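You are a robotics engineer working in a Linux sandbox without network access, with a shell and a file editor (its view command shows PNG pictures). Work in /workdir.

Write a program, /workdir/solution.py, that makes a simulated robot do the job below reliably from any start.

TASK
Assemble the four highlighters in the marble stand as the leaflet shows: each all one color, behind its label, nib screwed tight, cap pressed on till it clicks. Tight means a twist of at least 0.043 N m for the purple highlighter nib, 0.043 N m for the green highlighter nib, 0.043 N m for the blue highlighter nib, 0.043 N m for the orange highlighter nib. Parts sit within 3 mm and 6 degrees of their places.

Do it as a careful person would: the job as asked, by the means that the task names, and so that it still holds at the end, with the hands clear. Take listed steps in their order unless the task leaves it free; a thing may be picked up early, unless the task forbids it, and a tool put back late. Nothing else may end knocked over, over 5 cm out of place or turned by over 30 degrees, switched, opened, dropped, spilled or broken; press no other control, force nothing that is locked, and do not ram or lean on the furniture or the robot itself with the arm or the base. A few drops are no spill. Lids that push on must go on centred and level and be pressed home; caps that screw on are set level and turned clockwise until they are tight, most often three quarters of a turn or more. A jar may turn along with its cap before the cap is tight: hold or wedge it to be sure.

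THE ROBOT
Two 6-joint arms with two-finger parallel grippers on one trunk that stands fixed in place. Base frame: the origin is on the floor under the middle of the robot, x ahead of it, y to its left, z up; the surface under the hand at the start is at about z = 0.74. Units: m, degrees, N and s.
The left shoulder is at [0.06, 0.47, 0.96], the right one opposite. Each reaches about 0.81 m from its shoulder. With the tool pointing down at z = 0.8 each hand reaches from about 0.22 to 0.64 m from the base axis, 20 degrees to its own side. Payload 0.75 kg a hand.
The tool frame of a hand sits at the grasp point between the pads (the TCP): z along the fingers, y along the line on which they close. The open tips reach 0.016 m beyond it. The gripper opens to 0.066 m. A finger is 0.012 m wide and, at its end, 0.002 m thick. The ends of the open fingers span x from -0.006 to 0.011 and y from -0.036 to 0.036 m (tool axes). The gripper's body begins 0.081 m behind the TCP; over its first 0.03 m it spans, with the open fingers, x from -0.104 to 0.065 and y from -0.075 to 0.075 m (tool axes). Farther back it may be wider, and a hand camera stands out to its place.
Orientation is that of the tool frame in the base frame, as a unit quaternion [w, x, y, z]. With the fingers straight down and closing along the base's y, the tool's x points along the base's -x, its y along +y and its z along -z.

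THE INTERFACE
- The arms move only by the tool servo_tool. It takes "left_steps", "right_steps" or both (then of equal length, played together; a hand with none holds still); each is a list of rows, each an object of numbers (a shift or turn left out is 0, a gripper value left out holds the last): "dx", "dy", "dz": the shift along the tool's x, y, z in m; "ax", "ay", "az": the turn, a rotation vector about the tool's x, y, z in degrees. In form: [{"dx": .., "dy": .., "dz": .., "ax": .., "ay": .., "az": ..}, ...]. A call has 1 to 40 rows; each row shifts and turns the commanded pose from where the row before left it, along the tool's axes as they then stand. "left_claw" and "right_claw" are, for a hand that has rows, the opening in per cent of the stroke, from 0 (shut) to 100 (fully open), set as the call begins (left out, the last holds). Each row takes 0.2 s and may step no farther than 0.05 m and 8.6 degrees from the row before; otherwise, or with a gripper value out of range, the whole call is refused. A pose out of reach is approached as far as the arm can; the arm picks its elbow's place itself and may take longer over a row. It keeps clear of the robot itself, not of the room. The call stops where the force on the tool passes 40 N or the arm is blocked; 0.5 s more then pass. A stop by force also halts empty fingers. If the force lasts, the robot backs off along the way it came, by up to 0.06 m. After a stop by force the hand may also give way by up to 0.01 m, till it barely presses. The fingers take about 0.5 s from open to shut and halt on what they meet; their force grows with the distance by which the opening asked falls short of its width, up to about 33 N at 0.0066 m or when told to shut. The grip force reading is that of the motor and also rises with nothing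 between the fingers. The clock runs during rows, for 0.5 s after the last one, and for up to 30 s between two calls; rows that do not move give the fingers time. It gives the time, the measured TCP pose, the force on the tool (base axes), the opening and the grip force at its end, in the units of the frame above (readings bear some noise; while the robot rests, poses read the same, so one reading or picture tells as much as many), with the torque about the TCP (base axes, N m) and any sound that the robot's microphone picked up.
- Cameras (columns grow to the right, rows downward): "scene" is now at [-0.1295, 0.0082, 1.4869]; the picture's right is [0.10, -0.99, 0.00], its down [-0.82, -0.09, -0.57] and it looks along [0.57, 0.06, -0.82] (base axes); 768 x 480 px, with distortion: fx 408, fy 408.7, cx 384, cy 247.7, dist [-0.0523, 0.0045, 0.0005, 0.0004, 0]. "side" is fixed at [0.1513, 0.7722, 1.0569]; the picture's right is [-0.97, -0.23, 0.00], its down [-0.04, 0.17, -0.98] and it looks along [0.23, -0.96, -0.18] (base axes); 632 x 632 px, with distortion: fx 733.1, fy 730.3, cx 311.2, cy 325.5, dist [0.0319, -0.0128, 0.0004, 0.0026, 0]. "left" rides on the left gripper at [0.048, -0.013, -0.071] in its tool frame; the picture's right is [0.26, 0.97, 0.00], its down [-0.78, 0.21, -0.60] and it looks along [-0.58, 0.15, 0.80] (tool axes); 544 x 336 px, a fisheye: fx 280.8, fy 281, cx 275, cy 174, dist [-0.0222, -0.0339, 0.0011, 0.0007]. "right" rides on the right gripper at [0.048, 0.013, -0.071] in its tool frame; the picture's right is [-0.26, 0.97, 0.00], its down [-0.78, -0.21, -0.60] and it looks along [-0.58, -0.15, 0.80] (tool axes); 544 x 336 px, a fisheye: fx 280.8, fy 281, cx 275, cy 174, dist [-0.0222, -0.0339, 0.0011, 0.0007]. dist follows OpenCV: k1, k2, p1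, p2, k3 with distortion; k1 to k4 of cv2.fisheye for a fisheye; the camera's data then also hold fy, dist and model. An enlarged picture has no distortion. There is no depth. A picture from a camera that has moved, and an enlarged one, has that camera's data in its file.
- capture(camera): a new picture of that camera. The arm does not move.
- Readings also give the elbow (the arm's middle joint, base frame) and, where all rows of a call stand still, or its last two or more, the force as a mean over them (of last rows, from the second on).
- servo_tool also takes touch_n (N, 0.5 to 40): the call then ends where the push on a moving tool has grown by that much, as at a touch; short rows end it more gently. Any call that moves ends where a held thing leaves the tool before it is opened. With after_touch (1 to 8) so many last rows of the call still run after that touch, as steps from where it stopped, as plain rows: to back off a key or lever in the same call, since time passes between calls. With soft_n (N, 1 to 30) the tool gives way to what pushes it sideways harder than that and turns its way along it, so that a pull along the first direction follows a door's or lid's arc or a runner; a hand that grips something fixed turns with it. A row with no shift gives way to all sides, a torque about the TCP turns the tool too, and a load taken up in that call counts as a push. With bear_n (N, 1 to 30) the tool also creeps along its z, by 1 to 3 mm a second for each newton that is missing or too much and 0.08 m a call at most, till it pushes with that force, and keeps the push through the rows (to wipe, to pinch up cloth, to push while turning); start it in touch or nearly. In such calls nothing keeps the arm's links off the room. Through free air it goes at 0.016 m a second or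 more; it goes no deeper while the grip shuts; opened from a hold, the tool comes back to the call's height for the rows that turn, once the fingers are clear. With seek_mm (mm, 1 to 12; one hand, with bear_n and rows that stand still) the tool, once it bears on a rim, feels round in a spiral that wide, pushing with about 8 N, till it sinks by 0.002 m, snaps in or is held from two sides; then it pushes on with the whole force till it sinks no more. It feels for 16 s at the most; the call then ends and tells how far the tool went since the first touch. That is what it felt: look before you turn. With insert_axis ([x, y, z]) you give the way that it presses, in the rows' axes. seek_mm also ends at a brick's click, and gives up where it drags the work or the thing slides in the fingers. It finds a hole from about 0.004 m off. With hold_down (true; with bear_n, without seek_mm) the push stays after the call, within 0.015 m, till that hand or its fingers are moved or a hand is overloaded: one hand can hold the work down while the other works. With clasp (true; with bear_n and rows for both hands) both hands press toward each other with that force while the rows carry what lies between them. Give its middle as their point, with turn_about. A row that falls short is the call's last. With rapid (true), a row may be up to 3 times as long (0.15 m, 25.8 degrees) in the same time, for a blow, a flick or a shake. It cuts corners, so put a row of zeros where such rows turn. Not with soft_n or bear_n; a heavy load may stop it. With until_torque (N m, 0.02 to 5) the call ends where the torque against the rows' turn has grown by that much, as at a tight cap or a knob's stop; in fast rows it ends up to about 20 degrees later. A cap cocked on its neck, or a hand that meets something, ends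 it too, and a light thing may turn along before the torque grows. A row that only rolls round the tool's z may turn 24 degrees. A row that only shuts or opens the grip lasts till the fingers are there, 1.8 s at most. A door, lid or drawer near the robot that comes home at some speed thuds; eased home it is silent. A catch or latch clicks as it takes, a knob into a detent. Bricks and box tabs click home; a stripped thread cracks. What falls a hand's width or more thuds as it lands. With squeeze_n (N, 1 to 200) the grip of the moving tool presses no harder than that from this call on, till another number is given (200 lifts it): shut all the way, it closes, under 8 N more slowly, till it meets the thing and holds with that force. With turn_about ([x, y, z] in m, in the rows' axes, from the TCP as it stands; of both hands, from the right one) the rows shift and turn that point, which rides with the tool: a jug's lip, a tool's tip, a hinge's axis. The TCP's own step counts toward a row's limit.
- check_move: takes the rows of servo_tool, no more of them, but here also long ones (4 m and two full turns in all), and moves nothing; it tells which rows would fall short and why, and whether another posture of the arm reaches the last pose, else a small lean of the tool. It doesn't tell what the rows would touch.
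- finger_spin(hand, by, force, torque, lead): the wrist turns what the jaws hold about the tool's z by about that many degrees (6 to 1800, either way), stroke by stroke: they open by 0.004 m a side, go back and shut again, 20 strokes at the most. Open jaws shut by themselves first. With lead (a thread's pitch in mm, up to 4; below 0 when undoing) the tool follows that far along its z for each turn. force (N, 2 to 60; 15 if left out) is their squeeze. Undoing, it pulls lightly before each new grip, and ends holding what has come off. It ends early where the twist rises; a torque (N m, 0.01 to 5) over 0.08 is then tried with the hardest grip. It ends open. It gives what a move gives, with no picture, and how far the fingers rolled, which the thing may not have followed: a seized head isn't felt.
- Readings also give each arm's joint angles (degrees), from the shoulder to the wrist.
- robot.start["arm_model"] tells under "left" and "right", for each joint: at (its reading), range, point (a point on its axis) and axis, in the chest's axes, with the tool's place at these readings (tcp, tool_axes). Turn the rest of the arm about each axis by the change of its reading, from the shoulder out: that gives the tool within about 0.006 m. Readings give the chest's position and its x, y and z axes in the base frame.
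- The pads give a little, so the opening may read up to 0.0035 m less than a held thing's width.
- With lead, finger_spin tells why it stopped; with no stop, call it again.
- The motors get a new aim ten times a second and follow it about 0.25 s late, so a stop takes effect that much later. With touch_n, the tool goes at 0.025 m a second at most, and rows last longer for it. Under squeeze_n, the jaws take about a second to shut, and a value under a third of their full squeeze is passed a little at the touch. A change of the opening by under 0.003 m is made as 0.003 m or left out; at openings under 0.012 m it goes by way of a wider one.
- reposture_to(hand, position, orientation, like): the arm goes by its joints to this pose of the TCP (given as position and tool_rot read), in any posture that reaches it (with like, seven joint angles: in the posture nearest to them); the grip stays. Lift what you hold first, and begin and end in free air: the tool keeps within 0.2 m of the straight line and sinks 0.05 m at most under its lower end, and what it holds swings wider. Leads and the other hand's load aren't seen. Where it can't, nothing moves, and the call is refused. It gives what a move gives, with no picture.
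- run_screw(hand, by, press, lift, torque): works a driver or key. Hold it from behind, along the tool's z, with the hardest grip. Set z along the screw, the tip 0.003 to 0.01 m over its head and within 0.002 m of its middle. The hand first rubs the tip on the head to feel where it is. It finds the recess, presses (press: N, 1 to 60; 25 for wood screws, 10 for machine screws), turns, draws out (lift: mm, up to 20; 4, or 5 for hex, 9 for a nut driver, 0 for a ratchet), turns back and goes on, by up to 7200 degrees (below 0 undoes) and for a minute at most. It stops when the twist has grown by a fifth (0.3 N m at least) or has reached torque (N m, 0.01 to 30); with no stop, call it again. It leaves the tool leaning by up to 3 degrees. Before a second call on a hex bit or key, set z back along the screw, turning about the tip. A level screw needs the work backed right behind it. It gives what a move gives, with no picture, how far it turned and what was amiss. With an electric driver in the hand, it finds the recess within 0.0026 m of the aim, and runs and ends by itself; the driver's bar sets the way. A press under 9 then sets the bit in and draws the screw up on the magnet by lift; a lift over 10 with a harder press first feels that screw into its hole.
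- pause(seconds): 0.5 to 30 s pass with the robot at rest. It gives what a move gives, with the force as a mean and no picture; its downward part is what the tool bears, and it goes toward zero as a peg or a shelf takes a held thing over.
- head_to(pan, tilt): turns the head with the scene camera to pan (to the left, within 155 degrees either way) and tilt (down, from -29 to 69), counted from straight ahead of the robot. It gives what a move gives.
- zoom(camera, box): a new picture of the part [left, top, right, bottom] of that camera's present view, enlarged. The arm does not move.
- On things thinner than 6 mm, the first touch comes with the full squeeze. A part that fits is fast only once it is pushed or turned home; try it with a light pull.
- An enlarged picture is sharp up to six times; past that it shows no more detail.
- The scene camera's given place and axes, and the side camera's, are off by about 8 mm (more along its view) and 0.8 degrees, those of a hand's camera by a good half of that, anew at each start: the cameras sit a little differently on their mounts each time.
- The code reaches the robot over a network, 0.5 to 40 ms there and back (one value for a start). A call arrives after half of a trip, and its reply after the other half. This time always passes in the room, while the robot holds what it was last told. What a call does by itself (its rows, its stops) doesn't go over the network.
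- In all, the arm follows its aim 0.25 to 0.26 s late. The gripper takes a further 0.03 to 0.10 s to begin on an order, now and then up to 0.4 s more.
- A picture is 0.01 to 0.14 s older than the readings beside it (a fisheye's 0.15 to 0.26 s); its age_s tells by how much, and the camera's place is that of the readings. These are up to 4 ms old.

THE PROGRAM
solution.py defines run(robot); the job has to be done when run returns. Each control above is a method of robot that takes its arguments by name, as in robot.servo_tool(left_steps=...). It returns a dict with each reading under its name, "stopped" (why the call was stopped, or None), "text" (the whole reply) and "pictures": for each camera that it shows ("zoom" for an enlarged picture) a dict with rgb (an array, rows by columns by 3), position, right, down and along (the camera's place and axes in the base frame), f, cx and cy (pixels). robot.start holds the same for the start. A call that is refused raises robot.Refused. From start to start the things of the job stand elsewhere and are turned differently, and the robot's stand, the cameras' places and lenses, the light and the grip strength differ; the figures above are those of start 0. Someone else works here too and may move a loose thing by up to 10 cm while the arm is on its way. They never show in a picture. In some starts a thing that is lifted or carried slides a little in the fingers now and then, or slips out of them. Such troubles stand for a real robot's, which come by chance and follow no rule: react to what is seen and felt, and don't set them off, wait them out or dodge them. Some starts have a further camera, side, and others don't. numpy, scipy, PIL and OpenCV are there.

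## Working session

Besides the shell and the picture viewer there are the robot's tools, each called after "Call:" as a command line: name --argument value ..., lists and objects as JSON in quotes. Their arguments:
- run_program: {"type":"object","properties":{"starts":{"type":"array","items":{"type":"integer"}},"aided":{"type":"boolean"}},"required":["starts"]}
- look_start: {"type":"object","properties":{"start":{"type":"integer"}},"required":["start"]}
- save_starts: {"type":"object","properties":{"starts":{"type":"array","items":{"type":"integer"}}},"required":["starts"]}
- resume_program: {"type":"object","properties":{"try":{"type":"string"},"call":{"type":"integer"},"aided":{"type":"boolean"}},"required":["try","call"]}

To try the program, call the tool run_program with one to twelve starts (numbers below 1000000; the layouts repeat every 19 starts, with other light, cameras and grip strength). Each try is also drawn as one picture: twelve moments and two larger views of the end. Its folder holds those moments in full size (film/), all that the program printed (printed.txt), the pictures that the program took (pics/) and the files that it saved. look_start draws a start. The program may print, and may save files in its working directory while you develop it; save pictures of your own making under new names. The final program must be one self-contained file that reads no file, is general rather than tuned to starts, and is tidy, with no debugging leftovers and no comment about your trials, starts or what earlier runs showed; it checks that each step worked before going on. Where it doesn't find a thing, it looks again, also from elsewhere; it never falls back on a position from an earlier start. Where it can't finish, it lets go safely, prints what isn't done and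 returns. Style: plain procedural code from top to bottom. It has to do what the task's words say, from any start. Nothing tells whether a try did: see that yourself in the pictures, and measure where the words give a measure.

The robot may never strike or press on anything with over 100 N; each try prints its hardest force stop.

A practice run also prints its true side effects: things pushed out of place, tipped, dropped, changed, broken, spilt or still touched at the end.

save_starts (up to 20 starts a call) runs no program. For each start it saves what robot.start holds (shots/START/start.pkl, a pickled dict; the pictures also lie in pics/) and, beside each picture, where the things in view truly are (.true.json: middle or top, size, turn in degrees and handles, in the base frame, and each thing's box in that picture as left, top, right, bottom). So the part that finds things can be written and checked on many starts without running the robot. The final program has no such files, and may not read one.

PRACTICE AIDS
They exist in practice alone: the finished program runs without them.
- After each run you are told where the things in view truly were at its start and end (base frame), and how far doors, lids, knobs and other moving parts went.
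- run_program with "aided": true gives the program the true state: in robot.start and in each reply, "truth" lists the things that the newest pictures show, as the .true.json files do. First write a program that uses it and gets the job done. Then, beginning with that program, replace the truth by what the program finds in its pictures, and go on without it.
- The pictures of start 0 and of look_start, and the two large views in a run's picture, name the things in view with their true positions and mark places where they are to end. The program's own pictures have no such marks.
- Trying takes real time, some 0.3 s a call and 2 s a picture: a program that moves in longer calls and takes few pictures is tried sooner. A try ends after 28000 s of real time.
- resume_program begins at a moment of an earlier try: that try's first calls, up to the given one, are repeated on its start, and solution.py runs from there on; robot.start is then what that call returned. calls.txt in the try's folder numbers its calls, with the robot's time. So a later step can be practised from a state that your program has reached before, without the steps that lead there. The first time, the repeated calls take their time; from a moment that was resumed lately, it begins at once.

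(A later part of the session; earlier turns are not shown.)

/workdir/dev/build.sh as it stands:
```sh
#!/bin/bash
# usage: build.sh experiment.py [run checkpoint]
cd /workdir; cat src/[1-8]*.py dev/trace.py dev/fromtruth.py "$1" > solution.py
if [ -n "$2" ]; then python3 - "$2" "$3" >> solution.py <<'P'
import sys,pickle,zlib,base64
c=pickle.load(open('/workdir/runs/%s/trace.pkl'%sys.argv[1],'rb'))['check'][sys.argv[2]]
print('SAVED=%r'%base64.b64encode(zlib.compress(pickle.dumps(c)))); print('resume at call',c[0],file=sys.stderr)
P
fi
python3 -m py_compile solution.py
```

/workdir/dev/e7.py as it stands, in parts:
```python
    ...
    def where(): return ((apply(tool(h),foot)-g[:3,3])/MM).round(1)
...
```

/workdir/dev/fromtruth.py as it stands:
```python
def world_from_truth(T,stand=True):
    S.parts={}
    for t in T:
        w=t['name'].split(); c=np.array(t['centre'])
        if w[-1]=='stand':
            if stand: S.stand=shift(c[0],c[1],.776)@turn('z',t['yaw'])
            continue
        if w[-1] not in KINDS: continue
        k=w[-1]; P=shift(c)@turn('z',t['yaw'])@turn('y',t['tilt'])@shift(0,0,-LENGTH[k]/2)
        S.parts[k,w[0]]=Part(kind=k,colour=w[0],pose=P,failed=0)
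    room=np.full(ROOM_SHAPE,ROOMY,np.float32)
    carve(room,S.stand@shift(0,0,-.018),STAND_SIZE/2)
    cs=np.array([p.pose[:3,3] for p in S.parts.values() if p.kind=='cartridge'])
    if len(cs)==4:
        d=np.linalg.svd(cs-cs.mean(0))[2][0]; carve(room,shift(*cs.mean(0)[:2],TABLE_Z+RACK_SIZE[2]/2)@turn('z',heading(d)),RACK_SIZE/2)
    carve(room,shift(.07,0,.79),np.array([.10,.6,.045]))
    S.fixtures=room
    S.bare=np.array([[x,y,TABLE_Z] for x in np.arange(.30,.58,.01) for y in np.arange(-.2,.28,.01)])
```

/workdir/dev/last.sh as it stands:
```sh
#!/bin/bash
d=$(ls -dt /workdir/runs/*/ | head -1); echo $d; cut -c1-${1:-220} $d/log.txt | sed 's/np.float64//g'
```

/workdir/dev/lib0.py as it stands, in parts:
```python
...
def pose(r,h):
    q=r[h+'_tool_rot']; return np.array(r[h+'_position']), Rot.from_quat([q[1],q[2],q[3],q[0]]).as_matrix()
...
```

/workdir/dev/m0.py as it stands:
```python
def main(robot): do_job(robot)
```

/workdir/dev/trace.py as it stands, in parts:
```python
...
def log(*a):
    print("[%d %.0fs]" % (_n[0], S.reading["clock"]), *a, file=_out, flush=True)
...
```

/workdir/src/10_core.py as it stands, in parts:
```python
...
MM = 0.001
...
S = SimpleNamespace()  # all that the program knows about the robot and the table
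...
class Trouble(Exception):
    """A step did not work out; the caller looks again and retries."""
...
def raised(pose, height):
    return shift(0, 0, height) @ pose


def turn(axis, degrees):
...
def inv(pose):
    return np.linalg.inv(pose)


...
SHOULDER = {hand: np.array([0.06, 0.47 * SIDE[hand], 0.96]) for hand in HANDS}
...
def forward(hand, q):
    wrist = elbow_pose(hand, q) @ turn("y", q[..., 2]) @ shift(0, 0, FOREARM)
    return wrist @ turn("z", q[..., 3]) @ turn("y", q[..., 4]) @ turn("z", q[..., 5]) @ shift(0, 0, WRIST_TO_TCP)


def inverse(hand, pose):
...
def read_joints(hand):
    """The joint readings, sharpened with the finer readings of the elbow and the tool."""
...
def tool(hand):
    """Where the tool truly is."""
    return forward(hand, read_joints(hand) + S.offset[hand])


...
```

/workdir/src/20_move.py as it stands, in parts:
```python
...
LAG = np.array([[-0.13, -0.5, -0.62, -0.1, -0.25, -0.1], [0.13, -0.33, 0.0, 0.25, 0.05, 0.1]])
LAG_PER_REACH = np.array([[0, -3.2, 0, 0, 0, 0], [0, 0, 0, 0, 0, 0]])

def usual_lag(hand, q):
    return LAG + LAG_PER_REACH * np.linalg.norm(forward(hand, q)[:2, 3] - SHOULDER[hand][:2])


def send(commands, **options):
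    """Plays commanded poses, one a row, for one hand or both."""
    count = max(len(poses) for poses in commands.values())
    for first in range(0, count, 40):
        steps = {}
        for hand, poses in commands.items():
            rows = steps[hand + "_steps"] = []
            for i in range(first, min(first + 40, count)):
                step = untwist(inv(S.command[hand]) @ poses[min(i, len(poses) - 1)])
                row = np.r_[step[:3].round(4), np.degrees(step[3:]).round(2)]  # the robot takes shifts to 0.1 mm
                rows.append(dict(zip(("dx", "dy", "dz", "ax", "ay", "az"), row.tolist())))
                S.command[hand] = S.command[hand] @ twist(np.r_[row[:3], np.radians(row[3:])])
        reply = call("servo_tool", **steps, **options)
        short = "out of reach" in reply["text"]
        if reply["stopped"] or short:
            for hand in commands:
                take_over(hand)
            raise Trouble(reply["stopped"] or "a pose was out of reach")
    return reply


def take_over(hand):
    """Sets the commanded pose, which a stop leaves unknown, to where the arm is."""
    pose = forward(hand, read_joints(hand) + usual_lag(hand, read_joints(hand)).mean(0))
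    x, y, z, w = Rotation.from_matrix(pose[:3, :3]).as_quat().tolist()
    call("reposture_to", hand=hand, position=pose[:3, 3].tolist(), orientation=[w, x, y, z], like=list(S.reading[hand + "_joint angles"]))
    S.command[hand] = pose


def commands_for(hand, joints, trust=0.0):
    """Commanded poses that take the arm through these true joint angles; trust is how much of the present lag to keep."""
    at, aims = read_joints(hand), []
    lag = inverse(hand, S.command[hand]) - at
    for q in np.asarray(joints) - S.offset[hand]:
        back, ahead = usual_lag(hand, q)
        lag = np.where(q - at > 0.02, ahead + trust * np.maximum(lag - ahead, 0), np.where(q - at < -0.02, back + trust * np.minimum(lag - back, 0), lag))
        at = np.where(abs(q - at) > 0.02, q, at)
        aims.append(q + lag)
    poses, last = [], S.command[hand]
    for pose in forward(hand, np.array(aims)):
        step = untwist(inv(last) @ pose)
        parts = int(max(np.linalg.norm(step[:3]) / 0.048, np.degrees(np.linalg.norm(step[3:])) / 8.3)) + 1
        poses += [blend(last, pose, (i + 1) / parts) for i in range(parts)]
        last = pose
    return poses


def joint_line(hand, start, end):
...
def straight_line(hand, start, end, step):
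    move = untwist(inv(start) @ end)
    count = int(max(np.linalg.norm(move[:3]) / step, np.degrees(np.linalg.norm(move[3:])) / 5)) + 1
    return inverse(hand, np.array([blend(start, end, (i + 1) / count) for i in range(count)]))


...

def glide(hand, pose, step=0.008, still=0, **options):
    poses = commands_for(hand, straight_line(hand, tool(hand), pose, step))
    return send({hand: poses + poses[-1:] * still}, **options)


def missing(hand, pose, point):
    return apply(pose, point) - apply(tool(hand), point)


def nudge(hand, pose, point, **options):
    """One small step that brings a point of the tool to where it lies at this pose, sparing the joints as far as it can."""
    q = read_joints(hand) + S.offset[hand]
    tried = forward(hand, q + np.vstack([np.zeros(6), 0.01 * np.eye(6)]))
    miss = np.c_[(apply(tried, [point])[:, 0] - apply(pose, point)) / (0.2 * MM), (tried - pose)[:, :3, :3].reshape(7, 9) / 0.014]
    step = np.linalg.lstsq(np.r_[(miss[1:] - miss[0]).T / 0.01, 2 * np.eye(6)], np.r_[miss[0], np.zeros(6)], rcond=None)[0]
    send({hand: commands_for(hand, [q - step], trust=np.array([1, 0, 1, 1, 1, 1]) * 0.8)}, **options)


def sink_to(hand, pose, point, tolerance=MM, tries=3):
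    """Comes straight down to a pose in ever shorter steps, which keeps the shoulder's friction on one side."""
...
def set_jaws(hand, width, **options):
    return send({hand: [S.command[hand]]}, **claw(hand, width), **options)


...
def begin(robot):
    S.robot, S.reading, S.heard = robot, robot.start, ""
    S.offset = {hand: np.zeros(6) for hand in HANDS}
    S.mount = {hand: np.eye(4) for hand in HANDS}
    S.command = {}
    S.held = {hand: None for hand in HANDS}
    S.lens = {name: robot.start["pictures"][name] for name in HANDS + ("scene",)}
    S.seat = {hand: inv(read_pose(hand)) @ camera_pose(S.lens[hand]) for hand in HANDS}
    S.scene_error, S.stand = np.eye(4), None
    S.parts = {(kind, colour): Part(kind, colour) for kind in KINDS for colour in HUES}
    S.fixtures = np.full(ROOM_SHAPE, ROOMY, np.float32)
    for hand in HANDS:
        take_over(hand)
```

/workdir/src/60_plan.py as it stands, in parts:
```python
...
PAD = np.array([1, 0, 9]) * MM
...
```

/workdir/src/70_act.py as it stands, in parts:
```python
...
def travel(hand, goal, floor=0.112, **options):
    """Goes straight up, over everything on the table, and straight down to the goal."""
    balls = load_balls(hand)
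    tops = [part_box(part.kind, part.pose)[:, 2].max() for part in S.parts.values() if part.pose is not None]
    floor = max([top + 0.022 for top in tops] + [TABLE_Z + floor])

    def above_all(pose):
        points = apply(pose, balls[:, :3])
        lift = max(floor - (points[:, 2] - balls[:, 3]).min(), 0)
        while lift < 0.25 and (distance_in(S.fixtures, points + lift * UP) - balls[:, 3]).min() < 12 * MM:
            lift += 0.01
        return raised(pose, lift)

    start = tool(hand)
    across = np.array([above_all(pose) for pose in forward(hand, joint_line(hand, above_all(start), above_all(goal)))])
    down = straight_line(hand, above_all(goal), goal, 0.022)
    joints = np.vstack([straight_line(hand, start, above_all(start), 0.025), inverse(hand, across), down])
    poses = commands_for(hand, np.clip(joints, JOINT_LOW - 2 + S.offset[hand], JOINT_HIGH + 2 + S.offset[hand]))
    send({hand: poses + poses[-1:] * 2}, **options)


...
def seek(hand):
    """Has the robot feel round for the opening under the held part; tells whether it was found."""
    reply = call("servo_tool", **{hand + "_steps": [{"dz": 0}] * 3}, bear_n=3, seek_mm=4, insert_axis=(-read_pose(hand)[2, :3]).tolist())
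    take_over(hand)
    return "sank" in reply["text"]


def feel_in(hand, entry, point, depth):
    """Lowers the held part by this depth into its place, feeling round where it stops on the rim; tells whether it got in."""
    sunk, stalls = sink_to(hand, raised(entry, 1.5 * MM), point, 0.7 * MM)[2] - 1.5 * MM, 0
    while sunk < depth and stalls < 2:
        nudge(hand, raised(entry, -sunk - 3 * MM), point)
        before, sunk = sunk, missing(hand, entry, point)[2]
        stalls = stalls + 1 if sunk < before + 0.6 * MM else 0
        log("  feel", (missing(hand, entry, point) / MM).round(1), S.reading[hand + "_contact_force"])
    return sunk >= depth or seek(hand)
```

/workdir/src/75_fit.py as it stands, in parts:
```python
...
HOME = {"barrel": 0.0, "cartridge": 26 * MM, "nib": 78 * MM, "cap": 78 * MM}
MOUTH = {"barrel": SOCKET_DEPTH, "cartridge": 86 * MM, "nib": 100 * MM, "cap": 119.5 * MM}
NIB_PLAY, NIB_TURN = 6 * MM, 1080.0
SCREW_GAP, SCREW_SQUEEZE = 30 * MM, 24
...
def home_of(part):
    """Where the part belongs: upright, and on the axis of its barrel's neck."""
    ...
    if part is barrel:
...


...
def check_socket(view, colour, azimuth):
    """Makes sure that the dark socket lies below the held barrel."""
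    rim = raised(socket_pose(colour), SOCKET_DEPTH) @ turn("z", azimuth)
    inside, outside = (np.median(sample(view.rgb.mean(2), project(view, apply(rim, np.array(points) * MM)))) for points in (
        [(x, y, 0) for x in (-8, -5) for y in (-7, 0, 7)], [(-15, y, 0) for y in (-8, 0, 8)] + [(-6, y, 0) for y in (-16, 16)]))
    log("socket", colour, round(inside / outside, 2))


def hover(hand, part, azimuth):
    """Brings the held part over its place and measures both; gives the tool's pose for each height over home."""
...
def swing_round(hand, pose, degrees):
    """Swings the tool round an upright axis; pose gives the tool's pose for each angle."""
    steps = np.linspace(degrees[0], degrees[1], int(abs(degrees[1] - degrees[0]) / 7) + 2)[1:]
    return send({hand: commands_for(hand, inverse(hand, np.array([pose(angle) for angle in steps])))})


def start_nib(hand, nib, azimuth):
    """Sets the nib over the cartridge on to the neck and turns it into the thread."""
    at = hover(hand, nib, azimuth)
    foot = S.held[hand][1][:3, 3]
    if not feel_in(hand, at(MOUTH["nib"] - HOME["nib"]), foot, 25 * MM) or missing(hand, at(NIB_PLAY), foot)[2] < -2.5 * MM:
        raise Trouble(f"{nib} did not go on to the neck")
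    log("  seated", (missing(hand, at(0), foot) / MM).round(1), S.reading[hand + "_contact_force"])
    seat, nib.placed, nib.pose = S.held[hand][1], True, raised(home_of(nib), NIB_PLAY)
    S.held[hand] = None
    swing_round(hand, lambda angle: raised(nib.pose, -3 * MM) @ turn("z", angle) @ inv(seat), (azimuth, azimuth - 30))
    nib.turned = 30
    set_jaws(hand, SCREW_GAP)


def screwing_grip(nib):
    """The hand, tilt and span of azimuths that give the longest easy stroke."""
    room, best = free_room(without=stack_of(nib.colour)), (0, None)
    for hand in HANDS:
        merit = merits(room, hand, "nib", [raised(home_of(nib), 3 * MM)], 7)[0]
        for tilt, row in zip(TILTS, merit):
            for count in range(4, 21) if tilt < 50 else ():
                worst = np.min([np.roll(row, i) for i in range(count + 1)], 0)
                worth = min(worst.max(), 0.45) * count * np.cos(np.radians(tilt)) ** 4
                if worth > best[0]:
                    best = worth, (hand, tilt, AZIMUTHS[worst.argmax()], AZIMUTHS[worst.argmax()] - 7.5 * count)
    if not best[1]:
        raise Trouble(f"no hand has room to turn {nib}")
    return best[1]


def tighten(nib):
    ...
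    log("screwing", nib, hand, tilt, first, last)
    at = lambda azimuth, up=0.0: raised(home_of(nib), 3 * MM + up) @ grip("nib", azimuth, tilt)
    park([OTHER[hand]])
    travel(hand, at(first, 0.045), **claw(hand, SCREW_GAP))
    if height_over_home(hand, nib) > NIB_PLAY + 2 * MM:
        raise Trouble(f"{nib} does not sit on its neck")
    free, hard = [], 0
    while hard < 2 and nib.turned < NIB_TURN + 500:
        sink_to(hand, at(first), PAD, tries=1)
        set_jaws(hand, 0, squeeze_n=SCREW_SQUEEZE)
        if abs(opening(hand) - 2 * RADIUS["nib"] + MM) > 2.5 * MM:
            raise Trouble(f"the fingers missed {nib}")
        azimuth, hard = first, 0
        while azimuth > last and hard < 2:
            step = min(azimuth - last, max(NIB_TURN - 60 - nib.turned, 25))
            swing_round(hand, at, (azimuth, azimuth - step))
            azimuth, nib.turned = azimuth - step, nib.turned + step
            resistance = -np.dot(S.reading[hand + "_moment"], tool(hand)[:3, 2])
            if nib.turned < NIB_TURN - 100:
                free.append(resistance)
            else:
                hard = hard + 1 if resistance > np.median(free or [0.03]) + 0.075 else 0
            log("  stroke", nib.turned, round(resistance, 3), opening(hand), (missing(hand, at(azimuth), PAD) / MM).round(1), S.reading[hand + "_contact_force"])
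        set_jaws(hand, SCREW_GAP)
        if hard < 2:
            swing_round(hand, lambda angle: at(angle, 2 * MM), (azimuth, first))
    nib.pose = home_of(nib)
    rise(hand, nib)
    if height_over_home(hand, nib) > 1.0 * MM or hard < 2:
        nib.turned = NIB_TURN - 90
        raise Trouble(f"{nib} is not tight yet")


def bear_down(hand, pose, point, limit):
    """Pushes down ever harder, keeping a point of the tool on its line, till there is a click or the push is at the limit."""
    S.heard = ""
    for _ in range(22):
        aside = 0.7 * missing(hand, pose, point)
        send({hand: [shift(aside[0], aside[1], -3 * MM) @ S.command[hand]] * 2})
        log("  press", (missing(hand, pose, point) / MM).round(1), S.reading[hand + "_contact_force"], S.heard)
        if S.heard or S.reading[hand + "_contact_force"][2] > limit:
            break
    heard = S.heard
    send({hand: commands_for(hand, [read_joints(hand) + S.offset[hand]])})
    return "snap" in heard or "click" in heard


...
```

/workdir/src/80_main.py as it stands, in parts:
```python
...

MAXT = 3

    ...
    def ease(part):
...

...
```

```bash
cd /workdir; python3 - <<'E'
p='src/20_move.py'; s=open(p).read()
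a=s.index('def usual_lag'); b=s.index('def send')
s=s[:a]+'''def usual_lag(hand, q, way=0.0):
    """way is -1 or 1 for each joint that turns down or up in angle, and 0 for one at ease."""
    down, up = LAG + LAG_PER_REACH * np.linalg.norm(forward(hand, q)[:2, 3] - SHOULDER[hand][:2])
    return (up + down + way * (up - down)) / 2


'''+s[b:]
s=s.replace("usual_lag(hand, read_joints(hand)).mean(0))","usual_lag(hand, read_joints(hand)))")
s=s.replace("    S.command[hand] = pose\n","    S.command[hand], S.way[hand] = pose, np.zeros(6)\n")
a=s.index('def commands_for'); b=s.index('    poses, last = [], S.command[hand]')
s=s[:a]+'''def commands_for(hand, joints, trust=1.0):
    """Commanded poses that take the arm through these true joint angles. Near by, it goes on lagging as it does now."""
    at = start = read_joints(hand)
    unusual, aims = trust * (inverse(hand, S.command[hand]) - at - usual_lag(hand, at, S.way[hand])), []
    for q in np.asarray(joints) - S.offset[hand]:
        S.way[hand] = np.where(abs(q - at) > 0.03, np.sign(q - at), S.way[hand])
        at = np.where(abs(q - at) > 0.03, q, at)
        unusual = unusual * np.exp(-(abs(q - start).max() / 40) ** 4)
        aims.append(q + usual_lag(hand, q, S.way[hand]) + unusual)
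'''+s[b:]
s=s.replace("commands_for(hand, [q - step], trust=np.array([1, 0, 1, 1, 1, 1]) * 0.8)","commands_for(hand, [q - step])")
s=s.replace('''def glide(hand, pose, step=0.008, still=0, **options):
    poses = commands_for(hand, straight_line(hand, tool(hand), pose, step))''','''def glide(hand, pose, step=0.008, still=0, **options):
    poses = commands_for(hand, straight_line(hand, tool(hand), pose, step), trust=pose[2, 3] < tool(hand)[2, 3])''')
s=s.replace("    S.command = {}\n","    S.command, S.way = {}, {}\n")
open(p,'w').write(s)

p='src/70_act.py'; s=open(p).read()
s=s.replace('''    start = tool(hand)
    across = np.array([above_all(pose) for pose in forward(hand, joint_line(hand, above_all(start), above_all(goal)))])
    down = straight_line(hand, above_all(goal), goal, 0.022)''','''    start, over_goal = tool(hand), above_all(raised(goal, 0.015))
    across = np.array([above_all(pose) for pose in forward(hand, joint_line(hand, above_all(start), over_goal))])
    down = straight_line(hand, over_goal, goal, 0.022)''')
s=s.replace("JOINT_HIGH + 2 + S.offset[hand]))","JOINT_HIGH + 2 + S.offset[hand]), trust=0)")
open(p,'w').write(s)

p='src/75_fit.py'; s=open(p).read()
a=s.index('def start_nib'); b=s.index('def screwing_grip')
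s=s[:a]+'''def start_nib(hand, nib, azimuth):
    """Sets the nib over the cartridge on to the neck and turns it into the thread."""
    at = hover(hand, nib, azimuth)
    seat = S.held[hand][1]
    if not feel_in(hand, at(MOUTH["nib"] - HOME["nib"]), seat[:3, 3], 6 * MM):
        raise Trouble(f"{nib} did not go over the cartridge")
    nib.placed, nib.pose, S.held[hand] = True, raised(home_of(nib), NIB_PLAY), None  # the thread catches it from here on
    if lower(hand, at(NIB_PLAY), seat[:3, 3], 3 * MM) < -0.9 * MM:
        seek(hand)
    log("  seated", (missing(hand, at(0), seat[:3, 3]) / MM).round(1), S.reading[hand + "_contact_force"])
    swing_round(hand, lambda angle: raised(nib.pose, -3 * MM) @ turn("z", angle) @ inv(seat), (azimuth, azimuth - 30))
    nib.turned = 30
    set_jaws(hand, SCREW_GAP)


'''+s[b:]
s=s.replace("return send({hand: commands_for(hand, inverse(hand, np.array([pose(angle) for angle in steps])))})","return send({hand: commands_for(hand, inverse(hand, np.array([pose(angle) for angle in steps])), trust=0)})")
s=s.replace("lambda angle: at(angle, 2 * MM), (azimuth, first))","lambda angle: at(angle, 7 * MM), (azimuth, first))")
s=s.replace("send({hand: commands_for(hand, [read_joints(hand) + S.offset[hand]])})","send({hand: commands_for(hand, [read_joints(hand) + S.offset[hand]], trust=0)})")
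s=s.replace('''        sink_to(hand, at(first), PAD, tries=1)
''','''        log("  regrip", (missing(hand, at(first), PAD) / MM).round(1), (sink_to(hand, at(first), PAD, tries=1) / MM).round(1))
''')
s=s.replace('''    log("socket", colour, round(inside / outside, 2))
''','''    log("socket", colour, round(inside / outside, 2))
    if inside > 0.8 * outside:
        raise Trouble("the socket is not where it was")
''')
open(p,'w').write(s)

p='src/70_act.py'; s=open(p).read()
a=s.index('def feel_in')
s=s[:a]+'''def lower(hand, pose, point, depth):
    """Goes down in short steps, to a depth below the pose or till something stops the hand; gives how deep it got."""
    sunk, stalls = missing(hand, pose, point)[2], 0
    while sunk < depth and stalls < 2:
        nudge(hand, raised(pose, -sunk - 3 * MM), point)
        before, sunk = sunk, missing(hand, pose, point)[2]
        stalls = stalls + 1 if sunk < before + 0.6 * MM else 0
        log("  feel", (missing(hand, pose, point) / MM).round(1), S.reading[hand + "_contact_force"])
    return sunk


def feel_in(hand, entry, point, depth):
    """Lowers the held part by this depth into its place, feeling round where it stops on the rim; tells whether it got in."""
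    log("  aim", (sink_to(hand, raised(entry, 1.5 * MM), point, 0.7 * MM) / MM).round(1))
    return lower(hand, entry, point, depth) >= depth or seek(hand)
'''
open(p,'w').write(s)
E
for r in 20 24 25; do tail -4 runs/027_start$r/log.txt | head -3| cut -c1-200; done; grep -A3 "LEG the blue cartridge" runs/027_start24/log.txt | head -3 | cut -c1-150;  grep -B3 -A3 "take miss.*-11.2" runs/027_start2*/log.txt | cut -c1-200 | sed 's/np.float64//g'; sed -i 's/^MAXT = 3/MAXT = 2/' src/80_main.py; dev/build.sh dev/m0.py
```

```text
  File "solution.py", line 1148, in check_held
    raise Trouble(f"{part} does not sit in the fingers as it should")
<run_path>.Trouble: the blue nib does not sit in the fingers as it should
  File "solution.py", line 1148, in check_held
    raise Trouble(f"{part} does not sit in the fingers as it should")
<run_path>.Trouble: the green nib does not sit in the fingers as it should
  File "solution.py", line 1148, in check_held
    raise Trouble(f"{part} does not sit in the fingers as it should")
<run_path>.Trouble: the blue nib does not sit in the fingers as it should
[207 324s] LEG the blue cartridge {'hand': 'left', 'tilt': np.float64(30.0), 'take': np.float64(37.5), 'put': np.float64(22.5), 'final': True, 'merit'
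[209 329s] check cartridge blue 0.0 [-0.  0.  0.] 0.0
[209 329s] TROUBLE the blue cartridge is not where it was
runs/027_start25/log.txt-[399 571s] CHECKPOINT green_nib_1 399
runs/027_start25/log.txt-[399 571s] LEG the blue nib {'hand': 'right', 'tilt': (45.0), 'take': (37.5), 'put': (90.0), 'final': False, 'merit': (-0.1421264783801
runs/027_start25/log.txt-[401 586s] check nib blue 0.99 [ 0.   0.4 -0.4] 0.2
runs/027_start25/log.txt:[406 590s]   take miss [ -1.5  -1.3 -11.2]
runs/027_start25/log.txt-[407 591s]   gripped 0.017 30.4 [-7.9  0.9 -6.4]
runs/027_start25/log.txt-[410 597s] held nib 0.01 [ 3.5 -1.  10.7] [ 0.1 -1.2 -0.1] width 0.017
runs/027_start25/log.txt-[410 597s] TROUBLE the blue nib does not sit in the fingers as it should
```

Call:
run_program --starts '[20,24,26,25]'

```text
start 20: the program ran to its end; ended at 1184 s after 745 calls; force stops 0; side effects: none; picture: runs/028_start20/film.png
truly, at the start (base frame, m): marble desk stand middle [0.437, 0.107, 0.758], turned -111.0 degrees; purple highlighter barrel middle [0.331, 0.223, 0.783], turned -101.0 degrees; purple ink cartridge middle [0.311, 0.061, 0.782], turned -99.0 degrees; green highlighter barrel middle [0.407, 0.321, 0.783], turned 90.0 degrees; green ink cartridge middle [0.298, -0.022, 0.782], turned -99.0 degrees; blue highlighter barrel middle [0.583, 0.34, 0.783], turned -178.0 degrees; blue ink cartridge middle [0.318, 0.102, 0.782], turned -99.0 degrees; orange highlighter barrel middle [0.302, 0.305, 0.783], turned 62.0 degrees; orange ink cartridge middle [0.305, 0.019, 0.782], turned -99.0 degrees; purple highlighter nib middle [0.374, -0.071, 0.761], turned -100.0 degrees; purple barrel cap middle [0.473, -0.145, 0.764], turned -97.0 degrees;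 green highlighter nib middle [0.468, -0.046, 0.749], turned 126.0 degrees; green barrel cap middle [0.328, -0.19, 0.764], turned -75.0 degrees; blue highlighter nib middle [0.464, -0.095, 0.761], turned -103.0 degrees; blue barrel cap middle [0.3, -0.139, 0.764], turned -114.0 degrees; orange highlighter nib middle [0.328, -0.075, 0.761], turned -73.0 degrees
truly, at the end (base frame, m): marble desk stand middle [0.437, 0.107, 0.758], turned -111.0 degrees; purple highlighter barrel middle [0.477, 0.176, 0.791], turned -113.0 degrees; purple ink cartridge middle [0.477, 0.176, 0.811], turned -103.0 degrees; green highlighter barrel middle [0.459, 0.127, 0.791], turned 157.0 degrees; green ink cartridge middle [0.459, 0.127, 0.811], turned -48.0 degrees; blue highlighter barrel middle [0.441, 0.078, 0.791], turned 157.0 degrees; blue ink cartridge middle [0.44, 0.078, 0.811], turned -83.0 degrees; orange highlighter barrel middle [0.422, 0.029, 0.791], turned 159.0 degrees; orange ink cartridge middle [0.422, 0.03, 0.811], turned -81.0 degrees; purple highlighter nib middle [0.477, 0.176, 0.847], turned -79.0 degrees; purple barrel cap middle [0.473, -0.145, 0.764], turned -97.0 degrees; green highlighter nib middle [0.459, 0.127, 0.847], turned -117.0 degrees; green barrel cap middle [0.332, -0.194, 0.764], turned -75.0 degrees; blue highlighter nib middle [0.441, 0.078, 0.847], turned -16.0 degrees; blue barrel cap middle [0.3, -0.14, 0.764], turned -115.0 degrees; orange highlighter nib middle [0.422, 0.029, 0.847], turned -87.0 degrees
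Trying again: the blue barrel is not where it was
Trying again: the green barrel is not where it was
Trying again: the purple cap is not where it was

start 24: the program ran to its end; ended at 1267 s after 810 calls; force stops 0; side effects: hl cap orange is still touched; hl cap orange does not stay where it was left; picture: runs/028_start24/film.png
truly, at the start (base frame, m): marble desk stand middle [0.505, 0.023, 0.758], turned -80.0 degrees; purple highlighter barrel middle [0.365, 0.011, 0.783], turned -127.0 degrees; purple ink cartridge middle [0.345, 0.153, 0.782], turned -99.0 degrees; green highlighter barrel middle [0.28, 0.019, 0.783], turned -79.0 degrees; green ink cartridge middle [0.332, 0.07, 0.782], turned -99.0 degrees; blue highlighter barrel middle [0.428, 0.359, 0.783], turned -31.0 degrees; blue ink cartridge middle [0.351, 0.195, 0.782], turned -99.0 degrees; orange highlighter barrel middle [0.471, 0.315, 0.783], turned 98.0 degrees; orange ink cartridge middle [0.338, 0.112, 0.782], turned -99.0 degrees; purple highlighter nib middle [0.422, -0.14, 0.749], turned -79.0 degrees; purple barrel cap middle [0.489, -0.235, 0.764], turned -80.0 degrees; green highlighter nib middle [0.549, -0.129, 0.761], turned -100.0 degrees; green barrel cap middle [0.36, -0.178, 0.751], turned 116.0 degrees; blue highlighter nib middle [0.49, -0.185, 0.749], turned -158.0 degrees; blue barrel cap middle [0.423, -0.231, 0.764], turned -89.0 degrees; orange highlighter nib middle [0.305, -0.114, 0.761], turned -117.0 degrees
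truly, at the end (base frame, m): marble desk stand middle [0.505, 0.023, 0.758], turned -80.0 degrees; purple highlighter barrel middle [0.506, 0.103, 0.791], turned -173.0 degrees; purple ink cartridge middle [0.505, 0.103, 0.811], turned -41.0 degrees; green highlighter barrel middle [0.514, 0.051, 0.791], turned -172.0 degrees; green ink cartridge middle [0.514, 0.052, 0.811], turned -162.0 degrees; blue highlighter barrel middle [0.523, 0.0, 0.791], turned -173.0 degrees; blue ink cartridge middle [0.523, 0.0, 0.811], turned 135.0 degrees; orange highlighter barrel middle [0.532, -0.051, 0.791], turned 7.0 degrees; orange ink cartridge middle [0.532, -0.051, 0.811], turned -122.0 degrees; purple highlighter nib middle [0.506, 0.103, 0.847], turned 83.0 degrees; purple barrel cap middle [0.49, -0.233, 0.764], turned -71.0 degrees; green highlighter nib middle [0.515, 0.051, 0.847], turned -129.0 degrees; green barrel cap middle [0.36, -0.178, 0.751], turned 116.0 degrees; blue highlighter nib middle [0.523, 0.0, 0.847], turned -132.0 degrees; blue barrel cap middle [0.422, -0.232, 0.764], turned -90.0 degrees; orange highlighter nib middle [0.532, -0.051, 0.847], turned 150.0 degrees
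Trying again: the purple barrel is not where it was
Trying again: the blue barrel is not where it was
Trying again: the orange barrel is not where it was

start 26: the program ran to its end; ended at 1156 s after 730 calls; force stops 0; side effects: hl cap purple is still touched; hl cap purple does not stay where it was left; picture: runs/028_start26/film.png
truly, at the start (base frame, m): marble desk stand middle [0.493, 0.135, 0.758], turned 78.0 degrees; purple highlighter barrel middle [0.459, 0.365, 0.783], turned -84.0 degrees; purple ink cartridge middle [0.37, 0.119, 0.782], turned -83.0 degrees; green highlighter barrel middle [0.39, 0.287, 0.783], turned -65.0 degrees; green ink cartridge middle [0.381, 0.035, 0.782], turned -83.0 degrees; blue highlighter barrel middle [0.392, 0.221, 0.783], turned -166.0 degrees; blue ink cartridge middle [0.365, 0.16, 0.782], turned -83.0 degrees; orange highlighter barrel middle [0.295, 0.224, 0.783], turned 69.0 degrees; orange ink cartridge middle [0.375, 0.077, 0.782], turned -83.0 degrees; purple highlighter nib middle [0.448, -0.024, 0.761], turned -61.0 degrees; purple barrel cap middle [0.581, -0.173, 0.764], turned -88.0 degrees; green highlighter nib middle [0.408, -0.07, 0.749], turned -80.0 degrees; green barrel cap middle [0.339, -0.135, 0.751], turned -4.0 degrees; blue highlighter nib middle [0.517, -0.021, 0.749], turned -177.0 degrees; blue barrel cap middle [0.509, -0.179, 0.751], turned 10.0 degrees; orange highlighter nib middle [0.416, -0.119, 0.761], turned -81.0 degrees
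truly, at the end (base frame, m): marble desk stand middle [0.492, 0.135, 0.758], turned 78.0 degrees; purple highlighter barrel middle [0.462, 0.062, 0.791], turned 165.0 degrees; purple ink cartridge middle [0.462, 0.061, 0.811], turned -68.0 degrees; green highlighter barrel middle [0.473, 0.113, 0.791], turned 165.0 degrees; green ink cartridge middle [0.473, 0.112, 0.811], turned -70.0 degrees; blue highlighter barrel middle [0.484, 0.163, 0.791], turned 75.0 degrees; blue ink cartridge middle [0.484, 0.164, 0.811], turned -85.0 degrees; orange highlighter barrel middle [0.495, 0.214, 0.791], turned 165.0 degrees; orange ink cartridge middle [0.495, 0.214, 0.811], turned -49.0 degrees; purple highlighter nib middle [0.462, 0.062, 0.847], turned -74.0 degrees; purple barrel cap middle [0.462, 0.066, 0.902], turned -116.0 degrees; green highlighter nib middle [0.473, 0.113, 0.847], turned -95.0 degrees; green barrel cap middle [0.339, -0.135, 0.751], turned -4.0 degrees; blue highlighter nib middle [0.484, 0.163, 0.847], turned -114.0 degrees; blue barrel cap middle [0.509, -0.179, 0.751], turned 10.0 degrees; orange highlighter nib middle [0.495, 0.214, 0.847], turned -137.0 degrees
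Trying again: the green barrel did not go in
Trying again: the purple nib is not tight yet
Trying again: the purple barrel is not where it was

start 25: the program ran to its end; ended at 706 s after 474 calls; force stops 0; side effects: hl nib blue is still touched; picture: runs/028_start25/film.png
truly, at the start (base frame, m): marble desk stand middle [0.549, 0.154, 0.758], turned 105.0 degrees; purple highlighter barrel middle [0.375, 0.272, 0.783], turned 101.0 degrees; purple ink cartridge middle [0.401, 0.163, 0.782], turned -91.0 degrees; green highlighter barrel middle [0.373, 0.337, 0.783], turned 97.0 degrees; green ink cartridge middle [0.399, 0.079, 0.782], turned -91.0 degrees; blue highlighter barrel middle [0.597, 0.346, 0.783], turned 166.0 degrees; blue ink cartridge middle [0.402, 0.205, 0.782], turned -91.0 degrees; orange highlighter barrel middle [0.338, 0.203, 0.783], turned -109.0 degrees; orange ink cartridge middle [0.4, 0.121, 0.782], turned -91.0 degrees; purple highlighter nib middle [0.416, -0.038, 0.761], turned -124.0 degrees; purple barrel cap middle [0.617, -0.132, 0.764], turned -118.0 degrees; green highlighter nib middle [0.595, -0.039, 0.761], turned -113.0 degrees; green barrel cap middle [0.52, -0.014, 0.764], turned -115.0 degrees; blue highlighter nib middle [0.595, 0.008, 0.761], turned -72.0 degrees; blue barrel cap middle [0.435, -0.173, 0.764], turned -104.0 degrees; orange highlighter nib middle [0.364, -0.001, 0.749], turned -63.0 degrees
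truly, at the end (base frame, m): marble desk stand middle [0.549, 0.154, 0.758], turned 105.0 degrees; purple highlighter barrel middle [0.556, 0.075, 0.791], turned 12.0 degrees; purple ink cartridge middle [0.556, 0.074, 0.811], turned -21.0 degrees; green highlighter barrel middle [0.543, 0.125, 0.791], turned 103.0 degrees; green ink cartridge middle [0.543, 0.125, 0.811], turned -51.0 degrees; blue highlighter barrel middle [0.53, 0.175, 0.791], turned 105.0 degrees; blue ink cartridge middle [0.53, 0.175, 0.811], turned -51.0 degrees; orange highlighter barrel middle [0.516, 0.226, 0.791], turned 15.0 degrees; orange ink cartridge middle [0.515, 0.225, 0.811], turned -108.0 degrees; purple highlighter nib middle [0.556, 0.075, 0.847], turned -105.0 degrees; purple barrel cap middle [0.617, -0.132, 0.764], turned -118.0 degrees; green highlighter nib middle [0.543, 0.125, 0.847], turned 180.0 degrees; green barrel cap middle [0.519, -0.014, 0.764], turned -112.0 degrees; blue highlighter nib middle [0.594, 0.004, 0.782], turned -71.0 degrees; blue barrel cap middle [0.435, -0.173, 0.764], turned -104.0 degrees; orange highlighter nib middle [0.364, -0.001, 0.749], turned -63.0 degrees
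Trying again: the blue nib does not sit in the fingers as it should
ERROR, see log
```

```bash
cd /workdir; ls; wc -l src/*.py dev/*.py; cat dev/build.sh; cat dev/m0.py dev/m1.py; cat dev/trace.py
```

```text
__pycache__
dev
pics
runs
shots
solution.py
src
start0
view
   178 src/10_core.py
   144 src/20_move.py
   107 src/30_cam.py
   155 src/40_cal.py
   154 src/50_parts.py
   139 src/60_plan.py
   193 src/65_survey.py
   150 src/70_act.py
   254 src/75_fit.py
    64 src/80_main.py
    23 dev/c3.py
    29 dev/c4.py
    31 dev/c5.py
    11 dev/c6.py
    71 dev/cal1.py
    45 dev/cal2.py
    23 dev/e1.py
    27 dev/e10.py
    45 dev/e2.py
    33 dev/e3.py
    26 dev/e4.py
    18 dev/e5.py
    27 dev/e6.py
    26 dev/e7.py
    21 dev/e8.py
    11 dev/e9.py
    18 dev/fromtruth.py
    29 dev/k1.py
    19 dev/k2.py
     9 dev/k3.py
     7 dev/k4.py
    16 dev/k5.py
     9 dev/k6.py
    83 dev/lib0.py
     9 dev/lst.py
     9 dev/lst2.py
     1 dev/m0.py
     2 dev/m1.py
    48 dev/off.py
    16 dev/plot.py
    32 dev/prof.py
    26 dev/r1.py
    10 dev/r2.py
    25 dev/s1.py
    12 dev/shots.py
    62 dev/trace.py
    12 dev/v1.py
    12 dev/v2.py
     2 dev/v3.py
  2473 total
#!/bin/bash
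# usage: build.sh experiment.py [run checkpoint]
cd /workdir; cat src/[1-8]*.py dev/trace.py dev/fromtruth.py "$1" > solution.py
if [ -n "$2" ]; then python3 - "$2" "$3" >> solution.py <<'P'
import sys,pickle,zlib,base64
c=pickle.load(open('/workdir/runs/%s/trace.pkl'%sys.argv[1],'rb'))['check'][sys.argv[2]]
print('SAVED=%r'%base64.b64encode(zlib.compress(pickle.dumps(c)))); print('resume at call',c[0],file=sys.stderr)
P
fi
python3 -m py_compile solution.py
def main(robot): do_job(robot)
def main(robot):
    restore(robot); assemble_all()


# ---- development tracing
import pickle as _pk, time as _time, atexit as _ae
np.set_printoptions(precision=4, suppress=True, linewidth=220)
_out = open("log.txt", "w"); _T = dict(calls=[], views=[], keep={}); _t0 = _time.time(); _n = [0]
def log(*a):
    print("[%d %.0fs]" % (_n[0], S.reading["clock"]), *a, file=_out, flush=True)
_call0, _look0 = call, look
def call(name, **k):
    _n[0] += 1
    r = _call0(name, **k)
    if "left_position" in r:
        extra = [l for l in r["text"].split("\n") if l.split(":")[0] not in r and "allow a turn" not in l]
        if extra or r["stopped"]: log("TEXT", name, r["stopped"], extra)
        _T["calls"].append((_n[0], name, k, {a: b for a, b in r.items() if a not in ("pictures", "text", "truth")}, dict(S.command), 0))
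    if "truth" in r: _T["truth"] = r["truth"]
    return r
def look(camera, points, *a, **k):
    v = _look0(camera, points, *a, **k); v.n = _n[0]
    _T["views"].append({**{a: b for a, b in vars(v).items() if a not in ("maps", "rgb")}, "widths": {h: opening(h) for h in HANDS}, "tools": {h: tool(h) for h in HANDS}})
    return v
def state():
    return {a: b for a, b in vars(S).items() if a not in ("robot", "reading", "lens")} | {"lens": {n: {**l, "rgb": np.zeros(l["rgb"].shape[:2] + (0,))} for n, l in S.lens.items()}}
def dump():
    _T["state"] = state()
    _pk.dump(_T, open("trace.pkl", "wb")); log("real time", round(_time.time() - _t0))
def run(robot):
    try: main(robot)
    except Exception:
        import traceback; traceback.print_exc(file=_out); print('ERROR, see log')
    finally: dump()
import copy as _cp, zlib as _zl, base64 as _b64
def checkpoint(name):
    st=state(); st.pop("fixtures",None)
    fx=_zl.compress(np.round(S.fixtures/0.0005).astype(np.uint8).tobytes()) if hasattr(S,"fixtures") else None
    _T.setdefault("check",{})[name]=(_n[0],_pk.dumps(dict(st=_plain(st),fx=fx))); log("CHECKPOINT",name,_n[0])
def _plain(st):
    st=dict(st); P=st.get("parts",{})
    st["held"]={h:(v and ((v[0].kind,v[0].colour),v[1])) for h,v in st["held"].items()}
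    st["parts"]={k:dict(vars(p)) for k,p in P.items()}
    return st
def _unplain(st):
    for k,v in st.items(): setattr(S,k,v)
    S.parts={k:Part(**d) for k,d in st["parts"].items()}
    S.held={h:(v and (S.parts[v[0]],v[1])) for h,v in st["held"].items()}
def restore(robot):
    n,blob=_pk.loads(_zl.decompress(_b64.b64decode(SAVED))); d=_pk.loads(blob); _unplain(d["st"]); _n[0]=n
    if d["fx"]: S.fixtures=np.frombuffer(_zl.decompress(d["fx"]),np.uint8).reshape(ROOM_SHAPE).astype(np.float32)*0.0005
    S.robot,S.reading=robot,robot.start
def dump():
    st=state(); st.pop("fixtures",None); _T["state"]=_plain(st)
    _pk.dump(_T, open("trace.pkl", "wb")); log("real time", round(_time.time() - _t0))
def tr(*names):
    call("capture",camera="scene")
    return [(t["name"],t["centre"],t["yaw"],t["tilt"]) for t in _T.get("truth",[]) if any(all(w in t["name"] for w in n.split()) for n in names)]

_fit0=fit_part
def fit_part(views,part,pose,frame,spread,others=(),held=False):
    r=_fit0(views,part,pose,frame,spread,others,held)
    _T.setdefault("fits",[]).append(dict(n=[v.n for v in views],kind=part.kind,colour=part.colour,start=pose,frame=frame,spread=spread,held=held,pose=r[0],share=r[1],others=[dict(kind=o.kind,colour=o.colour,pose=o.pose) for o in others]))
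    return r
```

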